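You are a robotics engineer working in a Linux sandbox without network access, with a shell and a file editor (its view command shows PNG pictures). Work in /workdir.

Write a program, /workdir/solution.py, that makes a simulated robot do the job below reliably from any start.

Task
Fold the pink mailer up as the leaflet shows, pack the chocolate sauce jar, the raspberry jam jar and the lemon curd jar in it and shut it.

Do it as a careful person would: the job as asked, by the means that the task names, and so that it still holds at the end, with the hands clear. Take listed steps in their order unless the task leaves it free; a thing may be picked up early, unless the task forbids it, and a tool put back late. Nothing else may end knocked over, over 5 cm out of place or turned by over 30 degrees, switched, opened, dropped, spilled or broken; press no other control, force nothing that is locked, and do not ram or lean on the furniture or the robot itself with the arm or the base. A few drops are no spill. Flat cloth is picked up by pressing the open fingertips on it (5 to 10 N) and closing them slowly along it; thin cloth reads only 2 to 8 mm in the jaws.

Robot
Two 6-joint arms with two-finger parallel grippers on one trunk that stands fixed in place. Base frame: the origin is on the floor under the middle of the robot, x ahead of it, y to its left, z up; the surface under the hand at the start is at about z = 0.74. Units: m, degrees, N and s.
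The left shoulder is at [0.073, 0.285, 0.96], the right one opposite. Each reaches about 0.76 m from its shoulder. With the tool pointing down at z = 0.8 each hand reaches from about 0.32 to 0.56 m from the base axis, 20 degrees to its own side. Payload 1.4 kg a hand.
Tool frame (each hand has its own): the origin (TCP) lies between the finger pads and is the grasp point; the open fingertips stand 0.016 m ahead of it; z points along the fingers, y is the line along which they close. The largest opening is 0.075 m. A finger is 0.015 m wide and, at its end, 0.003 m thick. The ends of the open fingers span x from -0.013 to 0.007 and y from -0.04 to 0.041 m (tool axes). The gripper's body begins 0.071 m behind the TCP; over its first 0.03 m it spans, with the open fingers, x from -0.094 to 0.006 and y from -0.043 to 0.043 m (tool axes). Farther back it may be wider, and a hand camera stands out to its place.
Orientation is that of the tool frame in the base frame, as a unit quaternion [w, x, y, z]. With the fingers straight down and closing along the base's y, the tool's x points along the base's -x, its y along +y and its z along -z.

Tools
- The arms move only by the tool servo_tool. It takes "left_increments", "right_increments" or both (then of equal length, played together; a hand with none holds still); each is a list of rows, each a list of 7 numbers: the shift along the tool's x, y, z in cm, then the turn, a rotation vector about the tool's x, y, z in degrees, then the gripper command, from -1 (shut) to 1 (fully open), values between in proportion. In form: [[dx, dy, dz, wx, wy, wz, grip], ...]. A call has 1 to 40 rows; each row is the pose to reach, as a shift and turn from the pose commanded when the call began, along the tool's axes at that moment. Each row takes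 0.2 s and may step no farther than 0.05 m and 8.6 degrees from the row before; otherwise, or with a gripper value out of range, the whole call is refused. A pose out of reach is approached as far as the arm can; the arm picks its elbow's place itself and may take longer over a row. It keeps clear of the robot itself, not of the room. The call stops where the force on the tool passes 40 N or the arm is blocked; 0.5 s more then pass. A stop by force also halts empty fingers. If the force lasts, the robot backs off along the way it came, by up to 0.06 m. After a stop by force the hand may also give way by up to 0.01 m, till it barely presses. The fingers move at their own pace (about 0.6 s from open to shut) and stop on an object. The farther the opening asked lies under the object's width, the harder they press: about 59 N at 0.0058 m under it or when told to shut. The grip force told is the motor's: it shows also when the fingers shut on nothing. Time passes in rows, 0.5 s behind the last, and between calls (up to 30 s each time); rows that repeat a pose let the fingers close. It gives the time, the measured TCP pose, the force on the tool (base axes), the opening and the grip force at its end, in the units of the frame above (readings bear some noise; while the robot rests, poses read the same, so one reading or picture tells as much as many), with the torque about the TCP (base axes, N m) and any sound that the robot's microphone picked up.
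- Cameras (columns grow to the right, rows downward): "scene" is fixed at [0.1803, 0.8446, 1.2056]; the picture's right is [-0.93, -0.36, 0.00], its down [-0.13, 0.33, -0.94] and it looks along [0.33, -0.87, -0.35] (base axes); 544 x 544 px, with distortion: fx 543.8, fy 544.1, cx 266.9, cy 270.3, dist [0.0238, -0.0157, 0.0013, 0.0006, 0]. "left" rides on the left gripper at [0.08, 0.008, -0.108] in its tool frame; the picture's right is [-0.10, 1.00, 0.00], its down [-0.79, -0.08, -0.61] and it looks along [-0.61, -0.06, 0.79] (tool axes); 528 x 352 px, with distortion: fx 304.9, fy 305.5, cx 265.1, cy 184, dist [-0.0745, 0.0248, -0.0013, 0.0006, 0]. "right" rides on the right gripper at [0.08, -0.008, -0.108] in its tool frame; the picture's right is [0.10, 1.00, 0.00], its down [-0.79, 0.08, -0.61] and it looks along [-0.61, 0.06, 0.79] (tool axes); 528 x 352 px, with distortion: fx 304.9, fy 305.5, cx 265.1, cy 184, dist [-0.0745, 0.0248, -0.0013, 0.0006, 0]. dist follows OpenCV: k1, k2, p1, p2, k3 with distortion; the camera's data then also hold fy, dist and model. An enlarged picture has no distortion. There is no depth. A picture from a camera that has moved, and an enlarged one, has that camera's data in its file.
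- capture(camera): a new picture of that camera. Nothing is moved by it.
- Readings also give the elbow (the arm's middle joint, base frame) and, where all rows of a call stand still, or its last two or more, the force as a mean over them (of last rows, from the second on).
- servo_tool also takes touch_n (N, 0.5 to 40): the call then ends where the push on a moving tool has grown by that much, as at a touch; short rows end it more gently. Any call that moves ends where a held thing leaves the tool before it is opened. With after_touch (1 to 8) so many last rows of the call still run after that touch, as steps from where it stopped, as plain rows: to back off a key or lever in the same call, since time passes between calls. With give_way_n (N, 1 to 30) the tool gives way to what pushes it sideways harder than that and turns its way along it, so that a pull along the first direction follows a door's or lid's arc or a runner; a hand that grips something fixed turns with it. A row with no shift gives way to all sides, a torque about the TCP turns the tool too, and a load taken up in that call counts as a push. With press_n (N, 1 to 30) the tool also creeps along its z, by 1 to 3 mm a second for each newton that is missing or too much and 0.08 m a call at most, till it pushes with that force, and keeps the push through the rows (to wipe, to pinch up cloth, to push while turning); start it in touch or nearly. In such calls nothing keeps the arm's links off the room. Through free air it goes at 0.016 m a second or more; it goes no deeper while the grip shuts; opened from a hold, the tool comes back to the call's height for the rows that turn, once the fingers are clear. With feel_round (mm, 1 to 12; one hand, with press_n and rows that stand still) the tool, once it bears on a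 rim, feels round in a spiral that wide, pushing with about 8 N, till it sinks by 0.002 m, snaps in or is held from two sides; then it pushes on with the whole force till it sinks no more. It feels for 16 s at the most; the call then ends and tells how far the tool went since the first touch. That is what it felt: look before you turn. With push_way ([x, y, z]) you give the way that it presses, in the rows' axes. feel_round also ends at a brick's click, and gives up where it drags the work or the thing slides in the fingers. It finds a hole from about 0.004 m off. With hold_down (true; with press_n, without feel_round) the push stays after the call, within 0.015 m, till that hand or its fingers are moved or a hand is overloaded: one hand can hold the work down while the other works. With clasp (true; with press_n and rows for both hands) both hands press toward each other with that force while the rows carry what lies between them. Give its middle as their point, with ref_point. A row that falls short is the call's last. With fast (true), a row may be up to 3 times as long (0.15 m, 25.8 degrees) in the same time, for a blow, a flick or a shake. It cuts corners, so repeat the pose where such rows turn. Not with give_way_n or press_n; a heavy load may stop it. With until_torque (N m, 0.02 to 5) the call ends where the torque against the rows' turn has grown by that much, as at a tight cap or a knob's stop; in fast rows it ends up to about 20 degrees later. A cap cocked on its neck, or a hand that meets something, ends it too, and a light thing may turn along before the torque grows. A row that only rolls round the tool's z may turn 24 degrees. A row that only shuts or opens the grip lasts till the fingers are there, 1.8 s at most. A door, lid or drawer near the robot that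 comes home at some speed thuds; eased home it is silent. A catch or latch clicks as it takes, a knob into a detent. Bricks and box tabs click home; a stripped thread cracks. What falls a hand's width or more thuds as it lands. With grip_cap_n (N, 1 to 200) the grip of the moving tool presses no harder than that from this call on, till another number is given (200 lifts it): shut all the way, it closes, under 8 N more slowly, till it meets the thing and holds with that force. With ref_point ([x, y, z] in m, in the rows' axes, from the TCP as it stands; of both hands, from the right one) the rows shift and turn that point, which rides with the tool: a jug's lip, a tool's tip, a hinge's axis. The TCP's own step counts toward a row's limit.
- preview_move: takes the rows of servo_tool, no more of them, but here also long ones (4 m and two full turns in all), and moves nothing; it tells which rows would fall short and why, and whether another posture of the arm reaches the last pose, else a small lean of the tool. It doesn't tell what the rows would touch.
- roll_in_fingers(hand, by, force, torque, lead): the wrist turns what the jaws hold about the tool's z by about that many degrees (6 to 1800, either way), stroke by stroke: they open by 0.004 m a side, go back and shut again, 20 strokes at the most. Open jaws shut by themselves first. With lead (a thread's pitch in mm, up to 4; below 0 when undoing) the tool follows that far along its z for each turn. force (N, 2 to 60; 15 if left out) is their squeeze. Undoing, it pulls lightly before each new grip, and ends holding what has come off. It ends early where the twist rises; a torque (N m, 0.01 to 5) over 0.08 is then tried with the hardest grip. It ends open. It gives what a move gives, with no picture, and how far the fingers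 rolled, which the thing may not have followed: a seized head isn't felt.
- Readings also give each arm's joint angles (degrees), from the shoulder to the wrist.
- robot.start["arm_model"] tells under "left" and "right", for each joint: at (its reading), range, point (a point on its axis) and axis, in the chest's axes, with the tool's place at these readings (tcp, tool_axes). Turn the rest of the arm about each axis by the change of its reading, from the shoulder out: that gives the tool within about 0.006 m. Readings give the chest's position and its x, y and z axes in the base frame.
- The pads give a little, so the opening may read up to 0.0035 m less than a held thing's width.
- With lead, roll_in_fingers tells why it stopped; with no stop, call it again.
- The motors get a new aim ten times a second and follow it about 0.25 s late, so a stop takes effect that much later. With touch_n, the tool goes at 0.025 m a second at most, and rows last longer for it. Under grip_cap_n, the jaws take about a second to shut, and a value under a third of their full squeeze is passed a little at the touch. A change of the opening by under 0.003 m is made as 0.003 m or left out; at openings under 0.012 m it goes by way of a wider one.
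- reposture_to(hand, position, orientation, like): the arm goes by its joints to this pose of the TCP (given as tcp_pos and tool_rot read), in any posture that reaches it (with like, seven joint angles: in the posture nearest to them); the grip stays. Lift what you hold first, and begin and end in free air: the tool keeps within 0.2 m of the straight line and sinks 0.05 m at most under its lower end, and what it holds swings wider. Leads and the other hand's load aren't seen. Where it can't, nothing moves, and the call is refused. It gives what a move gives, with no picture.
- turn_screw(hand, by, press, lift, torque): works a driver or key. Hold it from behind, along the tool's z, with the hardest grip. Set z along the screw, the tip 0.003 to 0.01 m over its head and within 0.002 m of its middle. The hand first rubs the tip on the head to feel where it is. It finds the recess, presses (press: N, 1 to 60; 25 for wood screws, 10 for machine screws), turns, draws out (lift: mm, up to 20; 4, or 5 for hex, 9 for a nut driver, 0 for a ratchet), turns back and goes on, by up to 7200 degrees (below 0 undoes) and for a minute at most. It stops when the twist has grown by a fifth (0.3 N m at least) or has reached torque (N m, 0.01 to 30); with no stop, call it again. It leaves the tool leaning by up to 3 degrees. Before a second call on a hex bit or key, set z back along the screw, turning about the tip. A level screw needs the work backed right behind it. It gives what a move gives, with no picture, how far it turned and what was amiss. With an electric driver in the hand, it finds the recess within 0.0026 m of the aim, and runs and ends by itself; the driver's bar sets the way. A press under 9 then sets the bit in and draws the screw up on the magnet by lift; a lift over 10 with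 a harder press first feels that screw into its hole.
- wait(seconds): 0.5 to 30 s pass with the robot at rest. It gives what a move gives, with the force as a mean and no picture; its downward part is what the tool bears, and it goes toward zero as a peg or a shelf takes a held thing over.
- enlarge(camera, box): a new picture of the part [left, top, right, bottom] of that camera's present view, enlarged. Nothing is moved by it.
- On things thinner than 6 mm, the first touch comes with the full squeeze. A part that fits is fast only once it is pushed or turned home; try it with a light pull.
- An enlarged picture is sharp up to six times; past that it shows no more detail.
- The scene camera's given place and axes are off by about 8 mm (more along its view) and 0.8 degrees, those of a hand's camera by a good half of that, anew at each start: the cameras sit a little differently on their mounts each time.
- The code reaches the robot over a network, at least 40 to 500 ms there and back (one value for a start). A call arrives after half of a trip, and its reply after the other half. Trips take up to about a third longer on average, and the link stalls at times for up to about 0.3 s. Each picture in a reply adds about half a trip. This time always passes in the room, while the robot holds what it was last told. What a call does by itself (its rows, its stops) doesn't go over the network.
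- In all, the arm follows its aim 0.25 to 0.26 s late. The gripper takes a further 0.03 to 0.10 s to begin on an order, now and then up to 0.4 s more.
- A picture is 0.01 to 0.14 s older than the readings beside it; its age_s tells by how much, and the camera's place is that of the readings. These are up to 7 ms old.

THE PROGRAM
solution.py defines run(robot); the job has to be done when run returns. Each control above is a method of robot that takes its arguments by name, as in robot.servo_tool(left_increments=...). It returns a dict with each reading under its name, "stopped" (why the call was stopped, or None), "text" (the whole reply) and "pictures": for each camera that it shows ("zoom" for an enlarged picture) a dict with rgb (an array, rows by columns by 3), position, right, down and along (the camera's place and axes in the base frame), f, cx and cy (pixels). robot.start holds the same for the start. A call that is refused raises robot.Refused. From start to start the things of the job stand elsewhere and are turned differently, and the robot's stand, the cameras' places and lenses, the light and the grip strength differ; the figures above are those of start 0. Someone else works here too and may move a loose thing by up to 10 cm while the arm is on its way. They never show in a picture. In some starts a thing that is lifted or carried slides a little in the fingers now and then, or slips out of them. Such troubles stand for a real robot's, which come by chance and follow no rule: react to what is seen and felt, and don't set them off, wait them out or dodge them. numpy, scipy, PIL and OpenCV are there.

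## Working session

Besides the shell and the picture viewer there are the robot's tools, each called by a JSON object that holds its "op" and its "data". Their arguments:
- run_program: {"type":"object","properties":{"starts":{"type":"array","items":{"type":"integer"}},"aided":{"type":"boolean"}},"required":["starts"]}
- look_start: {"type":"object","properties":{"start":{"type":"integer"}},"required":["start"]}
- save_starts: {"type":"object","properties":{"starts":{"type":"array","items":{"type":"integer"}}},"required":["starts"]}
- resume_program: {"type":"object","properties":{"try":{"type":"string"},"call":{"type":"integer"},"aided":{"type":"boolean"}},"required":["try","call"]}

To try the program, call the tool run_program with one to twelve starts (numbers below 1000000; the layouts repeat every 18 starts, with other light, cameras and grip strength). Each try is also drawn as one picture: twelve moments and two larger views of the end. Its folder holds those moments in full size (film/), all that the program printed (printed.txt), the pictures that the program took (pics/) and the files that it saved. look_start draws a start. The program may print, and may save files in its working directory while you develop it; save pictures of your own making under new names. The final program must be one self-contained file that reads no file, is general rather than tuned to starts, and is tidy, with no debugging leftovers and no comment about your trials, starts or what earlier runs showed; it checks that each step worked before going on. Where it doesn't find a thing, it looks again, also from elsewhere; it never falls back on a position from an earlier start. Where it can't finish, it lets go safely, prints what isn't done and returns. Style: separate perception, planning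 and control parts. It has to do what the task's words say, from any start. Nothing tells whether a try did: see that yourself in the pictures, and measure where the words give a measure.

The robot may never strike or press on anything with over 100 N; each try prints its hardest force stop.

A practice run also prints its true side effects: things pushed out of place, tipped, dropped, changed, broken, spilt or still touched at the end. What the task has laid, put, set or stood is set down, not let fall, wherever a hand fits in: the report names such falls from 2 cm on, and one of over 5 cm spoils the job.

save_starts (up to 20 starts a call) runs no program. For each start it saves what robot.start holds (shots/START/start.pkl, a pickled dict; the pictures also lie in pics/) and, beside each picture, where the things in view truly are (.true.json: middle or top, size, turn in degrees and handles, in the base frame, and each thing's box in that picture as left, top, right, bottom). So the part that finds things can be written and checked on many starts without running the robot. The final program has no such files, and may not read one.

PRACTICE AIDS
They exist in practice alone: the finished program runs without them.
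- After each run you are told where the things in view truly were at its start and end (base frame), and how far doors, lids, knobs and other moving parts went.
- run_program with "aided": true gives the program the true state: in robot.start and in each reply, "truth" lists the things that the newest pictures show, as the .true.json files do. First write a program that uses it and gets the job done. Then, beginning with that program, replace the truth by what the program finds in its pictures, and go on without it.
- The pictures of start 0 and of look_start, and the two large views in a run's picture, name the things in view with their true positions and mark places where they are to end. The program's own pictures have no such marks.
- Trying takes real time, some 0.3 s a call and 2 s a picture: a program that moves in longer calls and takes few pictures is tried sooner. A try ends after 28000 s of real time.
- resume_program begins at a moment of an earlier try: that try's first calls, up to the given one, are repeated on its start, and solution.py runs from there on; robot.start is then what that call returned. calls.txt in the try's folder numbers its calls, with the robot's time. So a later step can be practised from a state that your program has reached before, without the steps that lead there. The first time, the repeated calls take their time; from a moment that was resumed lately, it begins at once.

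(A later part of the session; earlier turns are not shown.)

```bash
cd /workdir && ls dev && wc -l dev/s*.py && cat dev/s3_plan.py
```

```text
__pycache__
coll.py
data.py
dry.py
ev.py
evj.py
full.py
harness.py
l.sh
last.sh
mont.py
old
s1_geom.py
s2_see.py
s3_plan.py
s4_ctl.py
s5_job.py
sub.py
  384 dev/s1_geom.py
  355 dev/s2_see.py
  275 dev/s3_plan.py
  210 dev/s4_ctl.py
  558 dev/s5_job.py
    2 dev/sub.py
 1784 total
from s2_see import *

# ----------------------------------------------------------------------------------------------
# Planning: where the work is done, and ways through free air
# ----------------------------------------------------------------------------------------------
SLANTED = Mailer((355, -30, -120))      # the right hand gets at the flat front wall here,
CREASING = Mailer((320, -20, -110))     # under the far end of the lid here,
HOME = Mailer((350, 45, -90))           # and both hands at everything else here
MIDDLE = Mailer((345, 0, -90))
STAND = (155, 855)                      # the robot keeps its hands out of the space behind this x and below this z
REST = ((-250, -20, 200), 60, 15)
OVERVIEWS = [((-130, -30, 235), 90, 0, -12), ((-170, 20, 245), 45, 10, 5), ((-140, 30, 230), 80, 10, -10)]
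CALIBRATION_VIEWS = [((-100, 50, 110), 110, -20, -30), ((10, -30, 170), 120, 20, -15), ((-60, -40, 180), 90, 15, 10),
                     ((-220, 30, 240), 0, 25, 5), ((-100, 50, 150), -10, 20, -10), ((-90, 20, 110), -20, 0, 15)]
LOOKOUTS = [((-125, -65, 150), 85, 22, -33), ((-175, 15, 170), 15, 42, 10)]
INSIDE_VIEW = ((-115, -25, 190), 10, 12, 8)
JAR_LOOKOUTS = [[((-290, -40, 205), 90, -6, 0), ((-290, -20, 250), 90, 20, 0)],
                [((-270, 0, 250), 125, 12, 0), ((-250, 0, 250), 55, 12, 0)], [((-240, -40, 250), 160, -5, 0), OVERVIEWS[0]]]


class Skyline:
    """Height map of what stands on the table, grown by a margin."""
    CELL, ORIGIN, SHAPE, MARGIN = 5., np.array([0, -700]), (180, 280), 20

    def __init__(self, points, floor=0):
        heights = np.full(self.SHAPE, TABLE + floor, np.float32)
        heights[:int(STAND[0] / self.CELL)] = max(STAND[1] + self.MARGIN, TABLE + floor)
        np.maximum.at(heights, self.cells(points), points[:, 2] + self.MARGIN)
        self.heights = cv2.dilate(heights, cv2.getStructuringElement(cv2.MORPH_ELLIPSE, (9, 9)))

    def cells(self, points):
        return tuple(np.clip(np.round((points[:, :2] - self.ORIGIN) / self.CELL).astype(int), 0, np.array(self.SHAPE) - 1).T)

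    def lack(self, side, pose, opening, laden=False):
        """How far the hand has to rise from the pose to be above everything."""
        points = hand_points(side, pose, opening)
        if laden:
            points = np.r_[points, pose[:3, 3] + block((-16, 0, 16), (-16, 0, 16), [-GRIP_HEIGHT])]
        return (self.heights[self.cells(points)] - points[:, 2]).max()

    def route(self, side, angles, pose, opening, laden=False):
        """Poses from the joint angles to above the pose, in one arc over what lies between."""
        way = [arm_chain(side, q)[0] for q in np.linspace(angles, joints_for(side, pose)[0], 9)]
        heights = np.array([p[2, 3] for p in way])
        needed = np.pad(heights + [self.lack(side, p, opening, laden) for p in way], 1, 'edge')
        needed = np.maximum(heights, np.max([needed[:-2], needed[1:-1], needed[2:]], axis=0))
        arc = np.minimum(np.maximum.accumulate(needed), np.maximum.accumulate(needed[::-1])[::-1])
        return [shifted(p, UP * rise) for p, rise in zip(way, arc - heights)]


def ease(side, pose, opening=0):
    """Like comfort, but also counting how far the hand keeps from the robot's stand and from the table's right end."""
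    points = hand_points(side, pose, opening)
    stand = (points[:, ::2] - STAND).max(1).min()
    end = points[:, 1].min() - min(-400, pose[1, 3] - 50)
    return min(comfort(side, pose), stand / 2, end / 2)


def lookout(mailer):
    """The place, near the mailer's, about which the hands can be posed to look at it."""
    return Mailer(np.clip(mailer.place, (350, -20, -90), (380, 50, -90)))


def stations(begin, end, step):
    return np.linspace(begin, end, int(np.ceil(np.max(np.abs(np.subtract(end, begin)) / step))) + 1)


def lookup(table, key):
    return [np.interp(key, list(table), column) for column in zip(*table.values())]


def backed(pose, by):
    return nudge(pose, (0, 0, -by, 0, 0, 0))


# ----------------------------------------------------------------------------------------------
# Planning: strokes on the card
# ----------------------------------------------------------------------------------------------
HEEL = np.array([4, 0, 16.])            # the corner of the fingertips that touches first when the hand is pitched

# Ways to hold the card down: (point, head, pitch, roll), opening, force.
ON_BACK_WALL = ((-65, 100, CARD), 45, 35, -20), 0, 14
ON_FLAP = ((-219, 0, CARD), 0, 28, 0), 70, 18
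DRAG_SPOTS, DRAG_CREEP = [(-200, 0), (-195, 25), (-145, 30), (-126, 86)], .12

# Pushes that fold one crease: force (below 0 on the inner face), and angle -> (x, y on the panel, head, pitch, roll).
PUSHES = {
    'front': (3.5, {55: (-35, -101, 10, 15, 12), 95: (-35, -101, 10, 15, 5), 125: (-35, -106, 10, 15, 0),
                    165: (-35, -106, 10, 15, 10)}),
    'front ear': (1.3, {-22: (-141, -73, 0, 25, 15), 10: (-141, -72, 0, 32, 20), 45: (-141, -75, 0, 42, 8),
                        90: (-141, -78, 0, 42, 0), 135: (-141, -75, 0, 28, -8), 170: (-141, -71, 0, 15, -16)}),
    'back ear': (1.3, {-22: (-141, 73, 125, -27, -28), 10: (-141, 72, 125, -22, -36), 45: (-141, 75, 130, -16, -40),
                       90: (-141, 78, 145, -9, -38), 135: (-141, 76, 152, -8, -42), 170: (-141, 72, 155, -8, -43)}),
    'lid': (-2.3, {-60: (-70, 205, 60, 25, 5), -40: (-70, 205, 60, 30, 10), -20: (-70, 205, 60, 38, 15),
                   0: (-70, 205, 60, 45, 20)}),
    'wing': (2.8, {-22: (-131, 172, 90, 0, -40), 10: (-131, 172, 90, 10, -40), 45: (-131, 172, 90, 20, -35),
                   90: (-131, 172, 90, 30, -30), 135: (-131, 172, 90, 40, -20), 170: (-131, 172, 90, 45, -10)})}

# The back wall's angle -> (flex of the lid, x, y on the card, head, pitch, roll).
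BACK_STROKE = {10: (7, -70, 246, 90, 10, -42), 40: (7, -64, 246, 90, 15, -42), 70: (7, -62, 246, 90, 15, -42),
               100: (7, -62, 246, 85, 3, -42), 104: (7, -62, 238, 45, 18, -32), 107: (5, -62, 190, 15, 15, -20),
               110: (3, -62, 136, 10, 15, -18), 150: (3, -62, 136, 10, 15, -5)}

# The sum of a side flap's three angles -> (these angles, x on the card, opening, pitch, roll).
SIDE_CREASES = ('outer wall', 'wall top', 'inner wall')
SIDE_STROKE = {14: (12, 1, 1, 216, 0, 15, -45), 54: (45, 5, 4, 216, 0, 20, -45), 84: (75, 5, 4, 216, 0, 25, -40),
               117: (91, 16, 12, 216, 20, 30, -25), 152: (91, 50, 12, 216, 55, 32, -12), 187: (91, 84, 13, 216, 72, 32, 0),
               202: (90, 85, 27, 216, 66, 32, 0), 215: (90, 87, 38, 221, 56, 32, 0), 240: (90, 88, 62, 230, 41, 32, 0),
               250: (90, 88, 72, 229, 30, 32, 0)}


def sprung(angle):
    """Where a crease comes to rest after it has been folded that far."""
    return .63 * (angle - 18 * np.sign(angle))


def drag_poses(side, mailer, place):
    """Poses, from here to the place, of a hand that presses on the card where it best can, and creeps on it."""
    stops = [mailer.at(mailer.place + share * (place - mailer.place)) for share in np.linspace(-DRAG_CREEP, 1 + DRAG_CREEP, 6)]
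    ways = [[m.hand(side, (*spot, CARD), head, pitch, 0, HEEL) for m in stops]
            for spot in DRAG_SPOTS for head, pitch in ((20, 25), (50, 25), (20, 10), (70, 10))]
    return max(ways, key=lambda way: min(12, *(min(ease(side, pose), (pose[0, 3] - 210) / 2) for pose in way)))


def flip_goal(side, mailer, roll, opening, jaw, down=0, push=0, share=1., rise=0):
    """One fingertip stands by the front wall's crease; the other, rolled up about it, is at the wall's edge."""
    at = finger_tip(1, opening) + (4, 0, 0)
    pose = mailer.hand(side, (25, -50.5, CARD + rise), 0, 18, -roll, at)
    return Goal(pose, jaw, mailer.vector(side, (0, push, -down)), at * (1, -side * share, 1))


def front_pinch(side, mailer, x, angle, radius=32, pitch=18, down=0, jaw=0):
    """A pinch on the front wall, `radius` from its crease, when the wall stands at the angle."""
    point = mailer.but({'front': angle}).point('front', (x, -56.5 - radius, 0))
    pose = mailer.hand(side, point, 0, pitch, 90 - angle - mailer.angles['base'], HEEL)
    return Goal(pose, jaw, -down * UP, HEEL + (0, 0, radius))


def push_goal(side, mailer, name, angle, load=0):
    force, stroke = PUSHES[name]
    x, y, *bearing = lookup(stroke, angle)
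    return mailer.but({named(side, name): angle}).against(side, name, (x, y), *bearing, abs(force) * load, face=np.sign(force))


def back_goal(side, mailer, angle, load=0):
    flex, x, y, *bearing = lookup(BACK_STROKE, angle)
    name = 'tuck' if y > 229 else 'lid' if y > 120 else 'back'
    folded = mailer.but({'base': 0, 'back': angle, 'lid': min(flex, flex * load), 'tuck': 0})
    return folded.against(side, name, (x, y), *bearing, load * 180 / (y - 56.5))


def side_goal(side, mailer, fold, load=0):
    """The inner finger on the side flap, whose three creases together are folded that far."""
    *angles, x, jaw, pitch, roll = lookup(SIDE_STROKE, fold)
    folded = mailer.but({part(side, name): angle for name, angle in zip(SIDE_CREASES, angles)})
    return folded.against(side, 'inner wall', (-x, 0), 90, pitch, roll, load, jaw, finger_tip(-1, jaw) + (3, 0, 0))


def hook_path(side, mailer, goal, height):
    """From beside the card to a goal under one of its panels, with the fingertip no lower than the height."""
    pose = shifted(goal.pose, UP * max(0, TABLE + height - apply(goal.pose, goal.at)[2]))
    return [Goal(shifted(pose, mailer.vector(side, shift)), goal.jaw) for shift in ((-35, 10, 55), (-38, 0, 4), (0, 0, 0))]


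def ear_press(side, mailer, back, down=0, rise=0):
    """The slanted sides of the open fingers on the upper edges of both ears, which sets their walls upright."""
    _, y, z = mailer.but({'back': back, part(LEFT, 'back ear'): 90}).point(part(LEFT, 'back ear'), (-141, 106.7, 0))
    jaw = min(y + 13, OPENING)
    at = np.array([-19, -jaw / 2 - 2.5, 0])
    pose = mailer.hand(side, (-100, y, z + rise), 180, -34, 0, at)
    return Goal(pose, jaw, -down * UP, at * (1, -side * ramp(back, 90, 80), 1))


def wall_prop(side, mailer, angle, load=0):
    """The outer finger of the open hand on the outer wall, the inner one above a flap that is already curled."""
    jaw, roll = lookup({50: (72, -45), 90: (56, -25)}, angle)
    folded = mailer.but({part(side, 'outer wall'): angle})
    return folded.against(side, 'outer wall', (-153, 0), 90, 32, roll, load, jaw, finger_tip(1, jaw) + (3, 0, 0))


def wall_clamp(side, mailer, jaw, height):
    """The fingers astride the doubled side wall."""
    return Goal(mailer.hand(side, (-100 + max(0, jaw - 10) / 2, 0, height), 90, 32, 0, (3, 0, 16)), jaw)


def on_wall_top(y):
    return ((-96, y, 67), 0, 3, 15), 0, 16


def tuck_pinch(side, mailer, lid, tuck, jaw=0, down=0):
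    folded = mailer.but({'lid': lid, 'tuck': tuck})
    pose = folded.hand(side, folded.point('tuck', (-50, 246, 0)), 0, 35, lid + tuck, HEEL)
    return Goal(pose, jaw, mailer.vector(side, (0, *(-down * polar(90 + lid)))), (4, 0, 32))


def straddle(side, mailer, lid, tuck, push=0, down=0, wide=0):
    """One fingertip on the tuck and the other on the lid or, `wide` open, above it."""
    folded = mailer.but({'lid': lid, 'tuck': tuck})
    front, rear = folded.point('tuck', (-15, 271, -CARD / 2)), folded.point('lid', (-15, 196, -CARD / 2))
    roll = np.degrees(np.arctan2(*(rear - front)[:0:-1]))
    jaw = wide or min(norm(rear - front), OPENING)
    at = finger_tip(-1, jaw) + (3, 0, 0)
    pose = mailer.hand(side, front, 0, 25, max(roll, np.interp(lid, (-25, 45), (14, 4))), at)
    return Goal(pose, jaw, mailer.vector(side, (0, push, -down)), at * (1, -side, 1))


def lid_press(side, mailer, lid, roll, jaw, down):
    """The rear fingertip on the lid."""
    at = finger_tip(1, jaw) + (3, 0, 0)
    pose = mailer.hand(side, mailer.but({'lid': lid}).point('lid', (-15, 196, -CARD / 2)), 0, 25, roll, at)
    return Goal(pose, jaw, -down * UP, at * (1, -side, 1))


def backstop(side, mailer, y, z):
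    """The open hand behind the box, its near finger at y."""
    return mailer.hand(side, (-25, y + 22 + OPENING / 2, z), 0, 22, 0, HEEL)


# ----------------------------------------------------------------------------------------------
# Planning: jars
# ----------------------------------------------------------------------------------------------
GRIP_HEIGHT = 24.
SLOTS = [(-53, 7), (0, -7), (53, 7)]
PARKING = np.array([(x, y) for x in range(260, 501, 10) for y in (*range(-340, -200, 10), *range(200, 411, 10))], float)


def jar_cloud(place):
    return np.array(block((-20, 0, 20), (-20, 0, 20), (0, JAR_HEIGHT))) + (*place, TABLE)


def free_slot(slot, taken):
    """The place in the box nearest to the slot that leaves room beside the jars in it."""
    spots = np.array(block(range(-66, 67), range(-10, 11), [0]))[:, :2]
    room = np.min([np.full(len(spots), 52), *(norm(spots - other) for other in taken)], axis=0)
    return spots[np.argmax(3 * room - norm(spots - slot))]


def jar_side(place):
    return LEFT if place[1] > 0 else RIGHT


def jar_grasp(side, place, others, pitches=range(25, 56, 5)):
    """The best pose in which to hold a jar that stands at the place."""
    def merit(head, pitch):
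        pose = frame(hand_rotation(head, pitch), (*place, TABLE + GRIP_HEIGHT))
        fingers = apply(pose, block((-20, 0), (-44, 44), [0]))[:, :2]
        room = min([norm(fingers - other).min() - JAR_RADIUS for other in others], default=99)
        reach = min(ease(side, shifted(pose, rise * UP), OPENING) for rise in (0, 60))
        return min(reach, 8) + min(room, 15) / 2 - abs(head) / 45 - pitch / 10, pose
    return max((merit(head, pitch) for head in range(-90, 91, 15) for pitch in pitches), key=lambda m: m[0])[1]


def pitch_of(pose):
    return np.degrees(np.arccos(-pose[2, 2]))


def needed_room(mailer):
    """Points of the table that the card or a low hand passes over, from now on."""
    legs = [(mailer, SLANTED, {}), (SLANTED, CREASING, {}), (CREASING, HOME, {'back': 80})]
    points = [Mailer(p, angles).cloud()[::2] for a, b, angles in legs for p in stations(a.place, b.place, (25, 25, 5))]
    hands = [(RIGHT, goal) for goal in hook_path(RIGHT, CREASING, back_goal(RIGHT, CREASING, 8), 6)]
    for side in BOTH:
        hands += [(side, goal) for goal in hook_path(side, HOME, side_goal(side, HOME, 14), 8)]
        hands += [(side, push_goal(side, HOME.but({'back': 60}), 'back ear', angle)) for angle in (-25, 10, 45)]
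    points = np.concatenate(points + [hand_points(side, goal.pose, 0) for side, goal in hands])
    return cKDTree(points[points[:, 2] < TABLE + JAR_HEIGHT + 10, :2])


def parking_spot(place, others, room):
    """Where a jar that is in the way should wait; None if it can stay."""
    if room.query(place)[0] > JAR_RADIUS + 22:
        return None
    spots = PARKING[np.sign(PARKING[:, 1]) == np.sign(place[1])]
    free = np.min([room.query(spots)[0], *(norm(spots - other) - 35 for other in others)], axis=0)
    return spots[np.argmax(np.minimum(free, JAR_RADIUS + 40) - norm(spots - place) / 30)]
```

```bash
cd /workdir && cat dev/s5_job.py
```

```text
from s4_ctl import *

# ----------------------------------------------------------------------------------------------
# The job
# ----------------------------------------------------------------------------------------------
JARS = ('raspberry jam jar', 'chocolate sauce jar', 'lemon curd jar')
def cheat(*a): pass                                                                     # DEV
def checkpoint(*a): pass                                                                # DEV


class Unfinished(Exception):
    """A step failed however often it was tried."""


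class Job:
    def __init__(self, robot):
        self.rig, self.mailer = Rig(robot), None
        self.jars, self.packed = {}, {}         # name -> place on the table; name -> place in the mailer's frame
        self.doubts, self.touched = set(), False
        self.onlookers = set()

    # ---- Moving about ----

    def travel(self, paths, floor=0):
        """Go over everything on the table; a hand that has only been looking gets out of the way."""
        paths, self.onlookers = {side: MIDDLE.hand(side, *REST) for side in self.onlookers} | paths, set()
        things = [self.mailer.cloud() if self.mailer else np.zeros((0, 3)), *map(jar_cloud, self.jars.values())]
        self.rig.travel(paths, Skyline(np.concatenate(things), floor))

    def approach(self, paths, floor=0):
        """Travel to just short of the card; before the first touch after a survey, see that it still lies there."""
        self.travel(paths, floor)
        if not self.touched:
            self.touched = True
            self.rig.move({side: self.rig.arms[side].goal for side in paths})
            fit = Fit(self.without_jars([self.rig.look(side) for side in paths]), self.mailer).refined({}, (4, 4, 1.5))
            note('   glance %.2f %.2f %.0f' % (fit.agreement, fit.cover, fit.score), fit.mailer.place - self.mailer.place)

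    def rest(self, *sides):
        self.travel({side: MIDDLE.hand(side, *REST) for side in sides}, 150)

    def look_from(self, stand, spots, sides=BOTH, floor=100):
        views = []
        for spot in spots:
            self.travel({side: Goal(stand.hand(side, *spot), OPENING) for side in sides}, floor)
            self.rig.move({side: self.rig.arms[side].goal for side in sides})
            views += [self.rig.look(side) for side in sides]
        self.onlookers = set(sides)
        return views

    # ---- Looking ----

    def calibrate(self, views):
        """Find the blank, and from views of it the errors of both arms' joints and cameras; tells if they agree."""
        arms = self.rig.arms
        self.mailer = Mailer(search_mailer(views, {}, (380, 0, -90), (190, 260, 63)))
        self.rest(*BOTH)
        stand, shots, mount_fits = Mailer(np.clip(self.mailer.place, (320, -60, -90), (370, 60, -90))), [], {}
        for side, arm in arms.items():
            for spot in CALIBRATION_VIEWS:
                shots.append((side, *self.look_from(stand, [spot], [side], 90), arm.angles - arm.offset))
            mount_fits[side] = fit_mount([view for s, view, _ in shots if s == side], arm.nominal_mount)
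            self.rest(side)
        for _ in range(2):
            sightings = [(side, angles, *found) for side, view, angles in shots if (found := locate_camera(view, self.mailer))]
            if min(sum(s[0] == side for s in sightings) for side in BOTH) < 2:
                return False
            offsets, mounts, self.mailer, errors = solve_calibration(
                sightings, {side: arm.nominal_mount for side, arm in arms.items()}, mount_fits, self.mailer)
            note('calibration', errors, self.mailer.place)
            for side, view, angles in shots:
                view.camera = arm_chain(side, angles + offsets[side])[0] @ mounts[side]
        if len(errors) < 9 or errors.max() > 5:
            return False
        for side, arm in arms.items():
            arm.offset, arm.mount = offsets[side], mounts[side]
        cheat(self, 'frame')                                                            # DEV
        return True

    def find_blank(self):
        views = [self.rig.look(side, self.rig.robot.start) for side in BOTH]
        for spots in (OVERVIEWS[:1], OVERVIEWS[:2], OVERVIEWS):
            if self.calibrate(views + self.look_from(MIDDLE, spots, floor=200)):
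                return
            views = []
        raise Unfinished('finding the mailer')

    def without_jars(self, views):
        for place in [*self.jars.values(), *(apply(self.mailer.pose, (*spot, 0))[:2] for spot in self.packed.values())]:
            for view in views:
                view.hide(apply(inverse(view.camera), jar_cloud(place)))
        return views

    def survey(self):
        """Look where the mailer lies and how its creases stand."""
        for spots in (LOOKOUTS, OVERVIEWS[:2], LOOKOUTS):
            views = self.look_from(lookout(self.mailer), spots)
            fit = recognise(self.without_jars(views), self.mailer, self.doubts)
            note('   survey %.2f %.2f' % (fit.agreement, fit.cover))
            self.mailer = fit.mailer
            if fit.sound and spots is LOOKOUTS:
                self.doubts, self.touched = set(), False
                cheat(self, 'mailer')                                                   # DEV
                return
        raise Unfinished('finding the mailer')

    def find_jars(self):
        """Look for every jar that is not packed."""
        views, missing = [], [name for name in JARS if name not in self.packed]
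        for spots in JAR_LOOKOUTS:
            views += self.look_from(MIDDLE, spots)
            found = {name: place for name in missing if (place := find_jar(views, name)) is not None}
            self.jars.update(found)
            missing = [name for name in missing if name not in found]
            if not missing:
                return
        raise Unfinished('finding the ' + ' and the '.join(missing))

    def check_packing(self):
        """Look into the box, and for the jars that are not in it."""
        views = self.look_from(lookout(self.mailer), [INSIDE_VIEW])
        inside = {name: find_jar(views, name, self.mailer.place[:2], (150, 150), .3) for name in JARS}
        self.survey()
        for name, place in inside.items():
            self.packed.pop(name, None)
            spot = None if place is None else self.mailer.local(LEFT, (*place, TABLE))[:2]
            if spot is not None and (np.abs(spot) < (82, 42)).all():
                self.packed[name] = spot
                self.jars.pop(name, None)
        if len(self.packed) < len(JARS):
            self.find_jars()

    def expect(self, angles):
        self.mailer = self.mailer.but(angles)
        self.doubts |= set(angles)

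    # ---- Taking hold of the card ----

    def hold(self, side, how):
        spot, jaw, force = how
        pose = self.mailer.hand(side, *spot, HEEL)
        self.approach({side: Goal(shifted(pose, 70 * UP), jaw)}, 80)
        self.rig.press({side: pose}, force, jaw)
        rep(side, 'hold')

    def pinch(self, side, pose, jaw, what):
        rig = self.rig
        self.approach({side: Goal(backed(pose, 60), jaw)}, 80)
        rig.reach({side: pose}, step=20, within=2.5)
        rig.grip(side, 0, 60)
        rep(side, 'pinched ' + what)
        if not 1.2 < rig.arms[side].opening < 5:
            raise Trouble(f'the {what} is not in the fingers')

    def pinch_front(self, side, x=-65, pitch=25):
        angle = self.mailer.angles['front']
        self.pinch(side, front_pinch(side, self.mailer, x, (angle + max(angle, 88)) / 2, pitch=pitch).pose, 40, 'front wall')

    def hold_front(self, side, down=6):
        self.pinch_front(side)
        self.rig.move({side: front_pinch(side, self.mailer, -65, 90, 32, 25, down)}, swing=5, hold=1)
        self.expect({'front': 90})

    def hold_ears(self, side):
        rig, m = self.rig, self.mailer
        back = min(m.angles['back'], 75)
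        self.approach({side: ear_press(side, m, back, rise=60)})
        rig.reach({side: ear_press(side, m, back, rise=12)}, step=20, within=2)
        self.expect({'front': 90, 'back': 90})
        rig.move({side: [ear_press(side, m, back), ear_press(side, m, back, 5)]}, step=5, hold=1)
        rep(side, 'on ears', at=(-19, 0, 0))
        for angle in stations(back + 8, 92, 9):
            rig.follow(side, ear_press(side, m, angle, 6), .4, step=8, grip_cap_n=15, hold=1)
            rep(side, 'ears %d' % angle, at=(-19, 0, 0))
        rig.move({side: ear_press(side, m, 92, 12)}, step=8, hold=1)
        rep(side, 'ears held', at=(-19, 0, 0))

    def hold_tuck(self, side):
        m = self.mailer
        lid = m.angles['lid']
        tuck = max(m.angles['tuck'], 4 - lid)
        offset = m.vector(side, (0, .45 * (tuck - m.angles['tuck']), 0))
        self.pinch(side, shifted(tuck_pinch(side, m, lid, tuck).pose, offset), 60, 'tuck')
        self.expect({'lid': -20, 'tuck': max(tuck, 24)})
        self.rig.move({side: tuck_pinch(side, m, -20, max(tuck, 24), 0, 5)}, hold=1)

    # ---- Moving the mailer ----

    def bring(self, station, within=(18, 25, 7)):
        move = self.carry if self.angle('front') > 60 else self.drag
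        self.ensure('moving the mailer', lambda: (np.abs(self.mailer.place - station.place) < within).all(),
                    lambda: move(station.place), tries=6)

    def drag(self, place, force=5):
        rig, way = self.rig, place - self.mailer.place
        place = self.mailer.place + way / np.ceil((norm(way[:2]) + 3.5 * abs(way[2])) / 200)
        ways = {side: drag_poses(side, self.mailer, place) for side in BOTH}
        self.approach({side: Goal(shifted(ways[side][0], 50 * UP), 0) for side in BOTH}, 80)
        rig.press({side: ways[side][0] for side in BOTH}, force)
        self.mailer = self.mailer.at(place)
        for k in (1, 2, 3, 4, 5, 5):
            goals = {}
            for side, arm in rig.arms.items():
                way = (ways[side][k] - arm.pose)[:3, 3] * (1, 1, 0)
                arm.learn(.5)
                goals[side] = Goal(ways[side][k], force=force * (.4 * way / max(norm(way), 4) - UP))
            rig.move(goals, step=12)
        rig.lift_off(*BOTH, by=80)

    def carry(self, place, x=-55):
        side = max(BOTH, key=lambda s: min(ease(s, front_pinch(s, m, x, 88).pose, 40) for m in (self.mailer, self.mailer.at(place))))
        self.pinch_front(side, x, 18)
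        self.slide(place, side, x)
        self.rig.let_go(side)

    def slide(self, place, side, x):
        stops = [self.mailer.at(p) for p in np.linspace(self.mailer.place, place, 5)]
        self.mailer = stops[-1]
        self.rig.reach({side: [front_pinch(side, m, x, 88) for m in stops]}, step=12, swing=4, within=2)

    # ---- Front and back walls ----

    def flip_front(self, side=RIGHT):
        """Lift the flat front wall by its edge with one pad while the other fingertip stands in its crease."""
        self.bring(SLANTED, (9, 12, 4))
        rig, arm, m = self.rig, self.rig.arms[side], self.mailer
        self.expect({'front': sprung(112)})

        def stance(*how, **more):
            return flip_goal(side, m, *how, **more)
        wide, lifted = 74, m.angles['front'] > 20
        self.approach({side: stance(-2.5, wide, wide, rise=90)})
        rig.reach({side: stance(-2.5, wide, wide, rise=8)}, step=20)
        rig.move({side: stance(-2.5, wide, wide, rise=-2)}, step=5)
        for _ in range(6):
            press, jaw = 14 if lifted else 20, 43
            rig.move({side: stance(-2.5, wide, wide, press, 0, .35)}, step=12, swing=5, hold=1)
            rig.move({side: [stance(-2.5, 69, j, press, 4, .7) for j in np.linspace(wide - 4, jaw, 7)]}, grip_cap_n=10, hold=2)
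            if lifted:
                rig.grip(side, jaw := 0, 14)
            rep(side, 'closed', at=finger_tip(1, arm.opening))
            grasp = arm.opening + 2
            if grasp > jaw + 10:
                rig.move({side: [stance(roll, grasp, jaw, *lookup({15: (press, 4), 38: (12, -1), 65: (10, -2.5)}, roll))
                                 for roll in np.linspace(2, 52, 6)]}, swing=6, grip_cap_n=15)
                lifted |= arm.opening > jaw + 4
                rep(side, 'rolled', at=finger_tip(1, arm.opening))
            if arm.opening < (20 if jaw else 42):
                break
            rig.move({side: [stance(18, grasp, jaw, 12), stance(18, wide - 2, wide - 2, 12)]}, swing=5, hold=1)
        else:
            raise Trouble('the front wall would not lift')
        rig.move({side: front_pinch(side, m, 25, 90, 5, down=8)}, grip_cap_n=60, hold=2)
        rep(side, 'pinched')
        rig.move({side: [front_pinch(side, m, 25, angle, 5, down=down) for angle, down in ((112, 7), (90, 5), (62, 0))]}, swing=5)
        rig.let_go(side, 24)

    def fold_front(self, side=RIGHT):
        rig, m = self.rig, self.mailer
        self.pinch_front(side, 25, 18)
        self.expect({'front': sprung(145)} | {part(s, 'front ear'): -6 for s in BOTH})
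        rig.move({side: [front_pinch(side, m, 25, angle, down=6) for angle in stations(m.angles['front'], 120, 15)]}, swing=6)
        for angle in (135, 150):
            rig.move({side: front_pinch(side, m, 25, angle, down=7)}, swing=5, hold=1)
            rep(side, 'overbent')
        rig.move({side: [front_pinch(side, m, 25, angle, down=down) for angle, down in ((130, 5), (105, 3), (88, 1))]}, swing=6)
        rig.let_go(side)

    def break_back(self, side=RIGHT, x=-55):
        """Break the back crease by lifting the base while the back wall is held down."""
        rig = self.rig
        self.pinch_front(side, x, 18)
        self.slide(CREASING.place, side, x)
        m = self.mailer
        self.hold(-side, ON_BACK_WALL)
        self.expect({'back': 15})

        def lifted(angle, force=0):
            goal = front_pinch(side, m.but({'base': angle}), x, 86)
            return Goal(goal.pose, 0, m.vector(side, (0, *(force * polar(90 - angle)))), goal.at)
        rig.sweep(side, [lifted(a, 2) for a in np.linspace(12, 46, 4)], [lifted(a) for a in (36, 28, 20)])
        rig.withdraw(-side, 30)
        rig.move({side: [lifted(12), lifted(0, -1)]}, step=12)
        rig.let_go(side)

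    def fold_back(self, side=RIGHT, top=150):
        """Hook the far end of the lid, swing it over and press the back wall down after it."""
        if self.angle('back') < 10:
            self.break_back(side)
        self.hold(-side, ON_FLAP)
        rig, m = self.rig, self.mailer.but({'base': 0})
        rest = m.angles['back']
        path = hook_path(side, m, back_goal(side, m, rest - 6), 6)
        self.travel({side: path[0]})
        rig.reach({side: path[1:]}, step=20, within=3)
        self.expect({'base': 0, 'back': sprung(145), 'lid': m.angles['lid']})
        angles = [a for a in (*range(20, 101, 16), 104, 107, 110, 121, 132, 142, top) if a > rest]
        rig.sweep(side, [back_goal(side, m, a, ramp(a - rest, -10, 40)) for a in angles],
                  [back_goal(side, m, a) for a in (140, 125, 110, 107, 104, 100, 84, 66)], .6)
        rig.move({side: shifted(rig.arms[side].goal.pose, m.vector(side, (-45, 0, 60)))})
        rig.withdraw(-side)

    # ---- Ears and side walls ----

    def bend(self, side, name, top, lead=16):
        """Push one panel over to the top angle with the shut fingers."""
        rig, m = self.rig, self.mailer
        rest, way = m.angle(side, name), np.sign(top)
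        first = push_goal(side, m, name, rest - way * lead).pose
        self.travel({side: Goal(backed(first, 70), 0)})
        rig.reach({side: first}, step=20, within=2.5)
        self.expect({named(side, name): sprung(top)})
        if 'ear' in name:
            m = m.but({name.split()[0]: 74})
        rig.sweep(side, [push_goal(side, m, name, a, ramp(way * (a - rest), -10, 20)) for a in stations(rest + way * 5, top, 19)],
                  [push_goal(side, m, name, a) for a in stations(top - way * 10, sprung(top) - way * lead, 15)])
        rig.withdraw(side)

    def fold_ears(self, side):
        self.bring(HOME)
        self.hold(-side, ON_FLAP)
        for name in ('back ear', 'front ear'):
            if self.mailer.angle(side, name) < 82:
                self.bend(side, name, 172)
        self.expect({'front': 74, 'back': 62})
        self.rig.withdraw(-side)

    def raise_flap(self, side):
        """Tilt the mailer by its front wall, get a finger under the side flap and crease it."""
        self.bring(HOME)
        rig, m = self.rig, self.mailer
        self.pinch_front(-side)
        held = front_pinch(-side, m, -65, 89, 32, 25)
        above, beside, under = hook_path(side, m, side_goal(side, m, 14), 8)
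        self.travel({side: above}, 100)
        rig.reach({-side: [held, shifted(held.pose, 45 * UP)], side: beside}, step=15, within=2.5)
        rig.reach({side: under}, step=15, within=3)
        self.expect({'front': 85, part(side, 'outer wall'): 45})
        rig.move({-side: [held, Goal(held.pose, 0, -5 * UP, held.at)], side: side_goal(side, m, 22)}, step=10, hold=1)
        rig.sweep(side, [side_goal(side, m, a, 1) for a in stations(35, 117, 16)], [side_goal(side, m, a) for a in (100, 84, 66, 50)])
        rig.move({side: shifted(rig.arms[side].goal.pose, m.vector(side, (-25, 0, 50)))})
        rig.let_go(-side)

    def roll_wall(self, side):
        """Fold the side flap up, over the ears and down inside, and press its tabs home."""
        self.bring(HOME)
        rig, arm = self.rig, self.rig.arms[side]
        first, clicks = not self.locked(-side), rig.clicks
        (self.hold_ears if first else self.hold_front)(-side)
        m = self.mailer
        outer, *curl = (m.angle(side, name) for name in SIDE_CREASES)
        stroke, upright, onward = (wall_prop, 94, 215) if sum(curl) > 45 else (side_goal, 117, 130)
        path = hook_path(side, m, stroke(side, m, max(outer - 15, 14)), 8)
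        self.travel({side: path[0]})
        rig.reach({side: path[1:]}, within=3)
        self.expect({part(side, name): 90 for name in SIDE_CREASES})
        rig.sweep(side, [stroke(side, m, a, 1) for a in stations(max(outer, 30), upright, 16)])
        for fold in stations(onward, 250, 12):
            rig.follow(side, side_goal(side, m, fold, 2 * (fold < 205)), .5, step=10, grip_cap_n=15)
            rep(side, 'roll %d' % fold, 2, at=finger_tip(-1, arm.opening))
        height = m.local(side, apply(arm.pose, (3, 0, 16)))[2] + 1
        for jaw, squeeze, sink in ((22, 15, 0), (14, 200, 0), (10.2 if first else 9.6, 200, 0), (10.2 if first else 9.6, 200, 5), (9 if first else 9.6, 200, 5)):
            rig.move({side: wall_clamp(side, m, jaw, height - sink)}, grip_cap_n=squeeze, step=4, hold=3)
            rep(side, 'squeeze %d' % squeeze, at=finger_tip(-1, arm.opening))
        seated = arm.opening < 14
        rig.let_go(side, 40)
        rep(side, 'let go')
        if not first:
            rig.let_go(-side)
        for y in (0, -24, 24):
            if seated and rig.clicks < clicks + 2:
                self.hold(side, on_wall_top(y))
                rig.lift_off(side)
        if first:
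            rig.lift_off(-side)

    def locked(self, side):
        return sum(self.angle(name, side) for name in SIDE_CREASES) > 255

    # ---- Jars ----

    def take_jar(self, name):
        rig, place = self.rig, self.jars[name]
        side = jar_side(place)
        others = [other for key, other in self.jars.items() if key != name]
        pose = jar_grasp(side, place, others)
        self.travel({side: Goal(shifted(pose, 70 * UP), OPENING)}, 60)
        rig.move({side: rig.arms[side].goal})
        seen = find_jar([rig.look(side)], name, place, (24, 24), .22)
        if seen is None or norm(seen - place) > 25:
            raise Trouble(f'the {name} has been moved')
        pose = shifted(pose, (*(seen - place), 0))
        rig.reach({side: pose}, step=15, within=2.5)
        rig.grip(side, 0, 30)
        rep(side, 'took ' + name, at=(0, 0, 0))
        if not 37 < rig.arms[side].opening < 47:
            raise Trouble(f'the {name} is not in the fingers')
        rig.arms[side].laden = True
        del self.jars[name]
        rig.move({side: shifted(pose, 15 * UP)}, step=10)
        return side, pose

    def set_jar(self, side, name, pose, jaw):
        rig, arm = self.rig, self.rig.arms[side]
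        self.jars[name] = pose[:2, 3]
        rig.move({side: shifted(pose, 9 * UP)}, step=15, hold=1)
        rig.settle([side], 1.5)
        rig.move({side: Goal(pose, force=-3 * UP, at=(0, 0, 0))}, step=4, hold=1)
        rep(side, 'set ' + name, at=(0, 0, 0))
        arm.laden = False
        rig.move({side: [pose, Goal(pose, jaw)]}, hold=2)
        rig.move({side: shifted(pose, 75 * UP)}, step=12)

    def in_the_way(self):
        room = needed_room(self.mailer)
        spots = {name: parking_spot(place, [p for key, p in self.jars.items() if key != name], room) for name, place in self.jars.items()}
        return {name: spot for name, spot in spots.items() if spot is not None and norm(spot - self.jars[name]) > 15}

    def park_jar(self):
        name, spot = next(iter(self.in_the_way().items()))
        side, pose = self.take_jar(name)
        pose = jar_grasp(side, spot, self.jars.values(), [pitch_of(pose)])
        self.travel({side: shifted(pose, 15 * UP)}, 10)
        self.set_jar(side, name, pose, OPENING)

    def pack_jar(self, name, slot):
        self.bring(HOME)
        rig, m = self.rig, self.mailer
        side, pose = self.take_jar(name)
        slot = free_slot(slot, self.packed.values())
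        pose = m.hand(side, (-side * slot[0], slot[1], GRIP_HEIGHT + CARD), 0, pitch_of(pose), at=(0, 0, 0))
        self.travel({side: shifted(pose, m.vector(side, (-165 + side * slot[0], -10, 15)))}, 10)
        rig.move({side: [shifted(pose, m.vector(side, (-155 + side * slot[0], -5, 80))), shifted(pose, 80 * UP)]}, step=25)
        rig.settle([side], 2)
        self.set_jar(side, name, pose, 54)

    # ---- Lid ----

    def lean_lid(self, side=LEFT):
        self.bring(HOME)
        self.hold_front(-side, 8)
        self.bend(side, 'lid', -52, 12)
        self.rig.let_go(-side)

    def fold_wing(self, side):
        self.bring(HOME)
        self.hold_tuck(-side)
        self.bend(side, 'wing', 174, 18)
        self.rig.let_go(-side)

    def fold_tuck(self, side=LEFT, top=100):
        self.bring(HOME)
        rig, m = self.rig, self.mailer
        self.hold_tuck(side)
        self.expect({'tuck': sprung(top)})
        for tuck in stations(45, top, 20):
            rig.follow(side, tuck_pinch(side, m, -24, tuck, 0, 3), .5, swing=6)
        rep(side, 'tuck')
        rig.arms[side].trim = np.zeros(6)
        rig.move({side: [tuck_pinch(side, m, -20, tuck) for tuck in stations(top - 10, sprung(top), 15)]}, swing=6)
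        rig.let_go(side)

    def shut(self, side=LEFT, top=122, low=46):
        """Lower the lid, curl the tuck in behind the front wall and press the lid down."""
        self.bring(HOME, (14, 25, 6))
        rig, arm, m = self.rig, self.rig.arms[side], self.mailer
        lid, tuck = m.angles['lid'], m.angles['tuck']
        first = straddle(side, m, lid - 2, tuck - 5, wide=OPENING).pose
        self.approach({side: Goal(shifted(first, 30 * UP), OPENING)})
        rig.reach({side: first}, step=15, within=2.5)
        self.expect({'lid': low, 'tuck': 70})
        for angle in stations(min(lid + 8, low), low, 12):
            rig.follow(side, straddle(side, m, angle, np.interp(angle, (lid, lid + 30), (tuck, 70)), 0, 2.5, OPENING), .5, step=10)
        rep(side, 'lowered', at=finger_tip(-1, arm.opening))
        self.travel({-side: Goal(backstop(-side, m, 72, 70), OPENING)})
        rig.reach({-side: [backstop(-side, m, 72, 10), backstop(-side, m, 58, 8)]}, step=15, within=2)
        rig.press({-side: backstop(-side, m, 58, 0)}, 14, OPENING)
        arm.trim = np.zeros(6)
        for angle in stations(80, top, 11):
            rig.follow(side, straddle(side, m, low + 2, angle, np.interp(angle, (70, 105), (1, 4)), 3), .6, step=10, grip_cap_n=25, hold=1)
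            rep(side, 'tuck %d' % angle, 2, at=finger_tip(-1, arm.opening))
        for angle in (56, 62, 68):
            rig.follow(side, straddle(side, m, angle, top - 4, 3, 4), .5, step=10, hold=1)
            rep(side, 'lid %d' % angle, at=finger_tip(-1, arm.opening))
        self.expect({'lid': 90, 'tuck': 90})
        for step in ((71, 30, 42, 4), (73, 16, 42, 4), (75, 4, 48, 4), (82, -4, 58, 5), (90, -6, 62, 7), (92, -6, 62, 12)):
            rig.follow(side, lid_press(side, m, *step), .3, step=8, hold=1)
            rep(side, 'press %d' % step[0], 2, at=finger_tip(1, arm.opening))
        rig.lift_off(side)
        rig.lift_off(-side, by=90)

    # ---- Sequence ----

    def release(self):
        """Let go of everything gently and draw both hands back."""
        rig = self.rig
        for side, arm in rig.arms.items():
            try:
                arm.trim, pose = np.zeros(6), arm.pose
                if arm.laden and arm.opening > 30:
                    rig.move({side: shifted(pose, UP * (TABLE + GRIP_HEIGHT - pose[2, 3]))}, step=6, hold=1)
                arm.laden = False
                rig.move({side: Goal(arm.pose, min(arm.opening + 22, OPENING))}, step=8, hold=2)
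                if self.mailer and Skyline(self.mailer.cloud(), 60).lack(side, arm.pose, arm.opening) > 0:
                    rig.withdraw(side)
            except Trouble as trouble:
                note('release', trouble)

    def ensure(self, what, done, act, look=None, tries=3):
        """Act, and look at the outcome, until it is done."""
        for attempt in range(tries + 1):
            if done():
                return
            if attempt == tries:
                raise Unfinished(what)
            note('--', what, attempt)
            try:
                act()
            except Trouble as trouble:
                print(f'{what}: {trouble}')
                note('TROUBLE', trouble)
                self.release()
            (look or self.survey)()
            checkpoint(self, what)

    def angle(self, name, side=LEFT):
        return self.mailer.angle(side, name)

    def prepare(self):
        self.find_blank()
        self.find_jars()
        checkpoint(self, 'calibrated')
        self.ensure('making room', lambda: not self.in_the_way(), self.park_jar, self.find_jars, 6)
        self.survey()

    def fold_tray(self):
        self.ensure('lifting the front wall', lambda: self.angle('front') > 45, self.flip_front)
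        self.ensure('folding the front wall', lambda: self.angle('front') > 76, self.fold_front)
        self.ensure('folding the back wall', lambda: self.angle('back') > 66, self.fold_back)
        for side in (RIGHT, LEFT):
            self.ensure('folding the ' + part(side, 'ears'), lambda: min(self.angle(n, side) for n in ('front ear', 'back ear')) > 82,
                        lambda: self.fold_ears(side))
        for side in (LEFT, RIGHT):
            self.ensure('raising the ' + part(side, 'outer wall'), lambda: self.angle('outer wall', side) > 28, lambda: self.raise_flap(side))
        for side in (RIGHT, LEFT):
            self.ensure('locking the ' + part(side, 'inner wall'), lambda: self.locked(side), lambda: self.roll_wall(side))

    def pack(self):
        self.ensure('opening the lid', lambda: self.angle('lid') < -12, self.lean_lid)
        self.find_jars()
        for name, slot in zip(sorted(JARS, key=lambda name: -self.jars[name][1]), SLOTS):
            self.ensure('packing the ' + name, lambda: name in self.packed, lambda: self.pack_jar(name, slot), self.check_packing, 4)

    def close(self):
        for side in BOTH:
            self.ensure('folding the ' + part(side, 'wing'), lambda: self.angle('wing', side) > 84, lambda: self.fold_wing(side))
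        self.ensure('folding the tuck', lambda: self.angle('tuck') > 42, self.fold_tuck)
        self.ensure('shutting the lid', lambda: self.angle('lid') > 85, self.shut)
```

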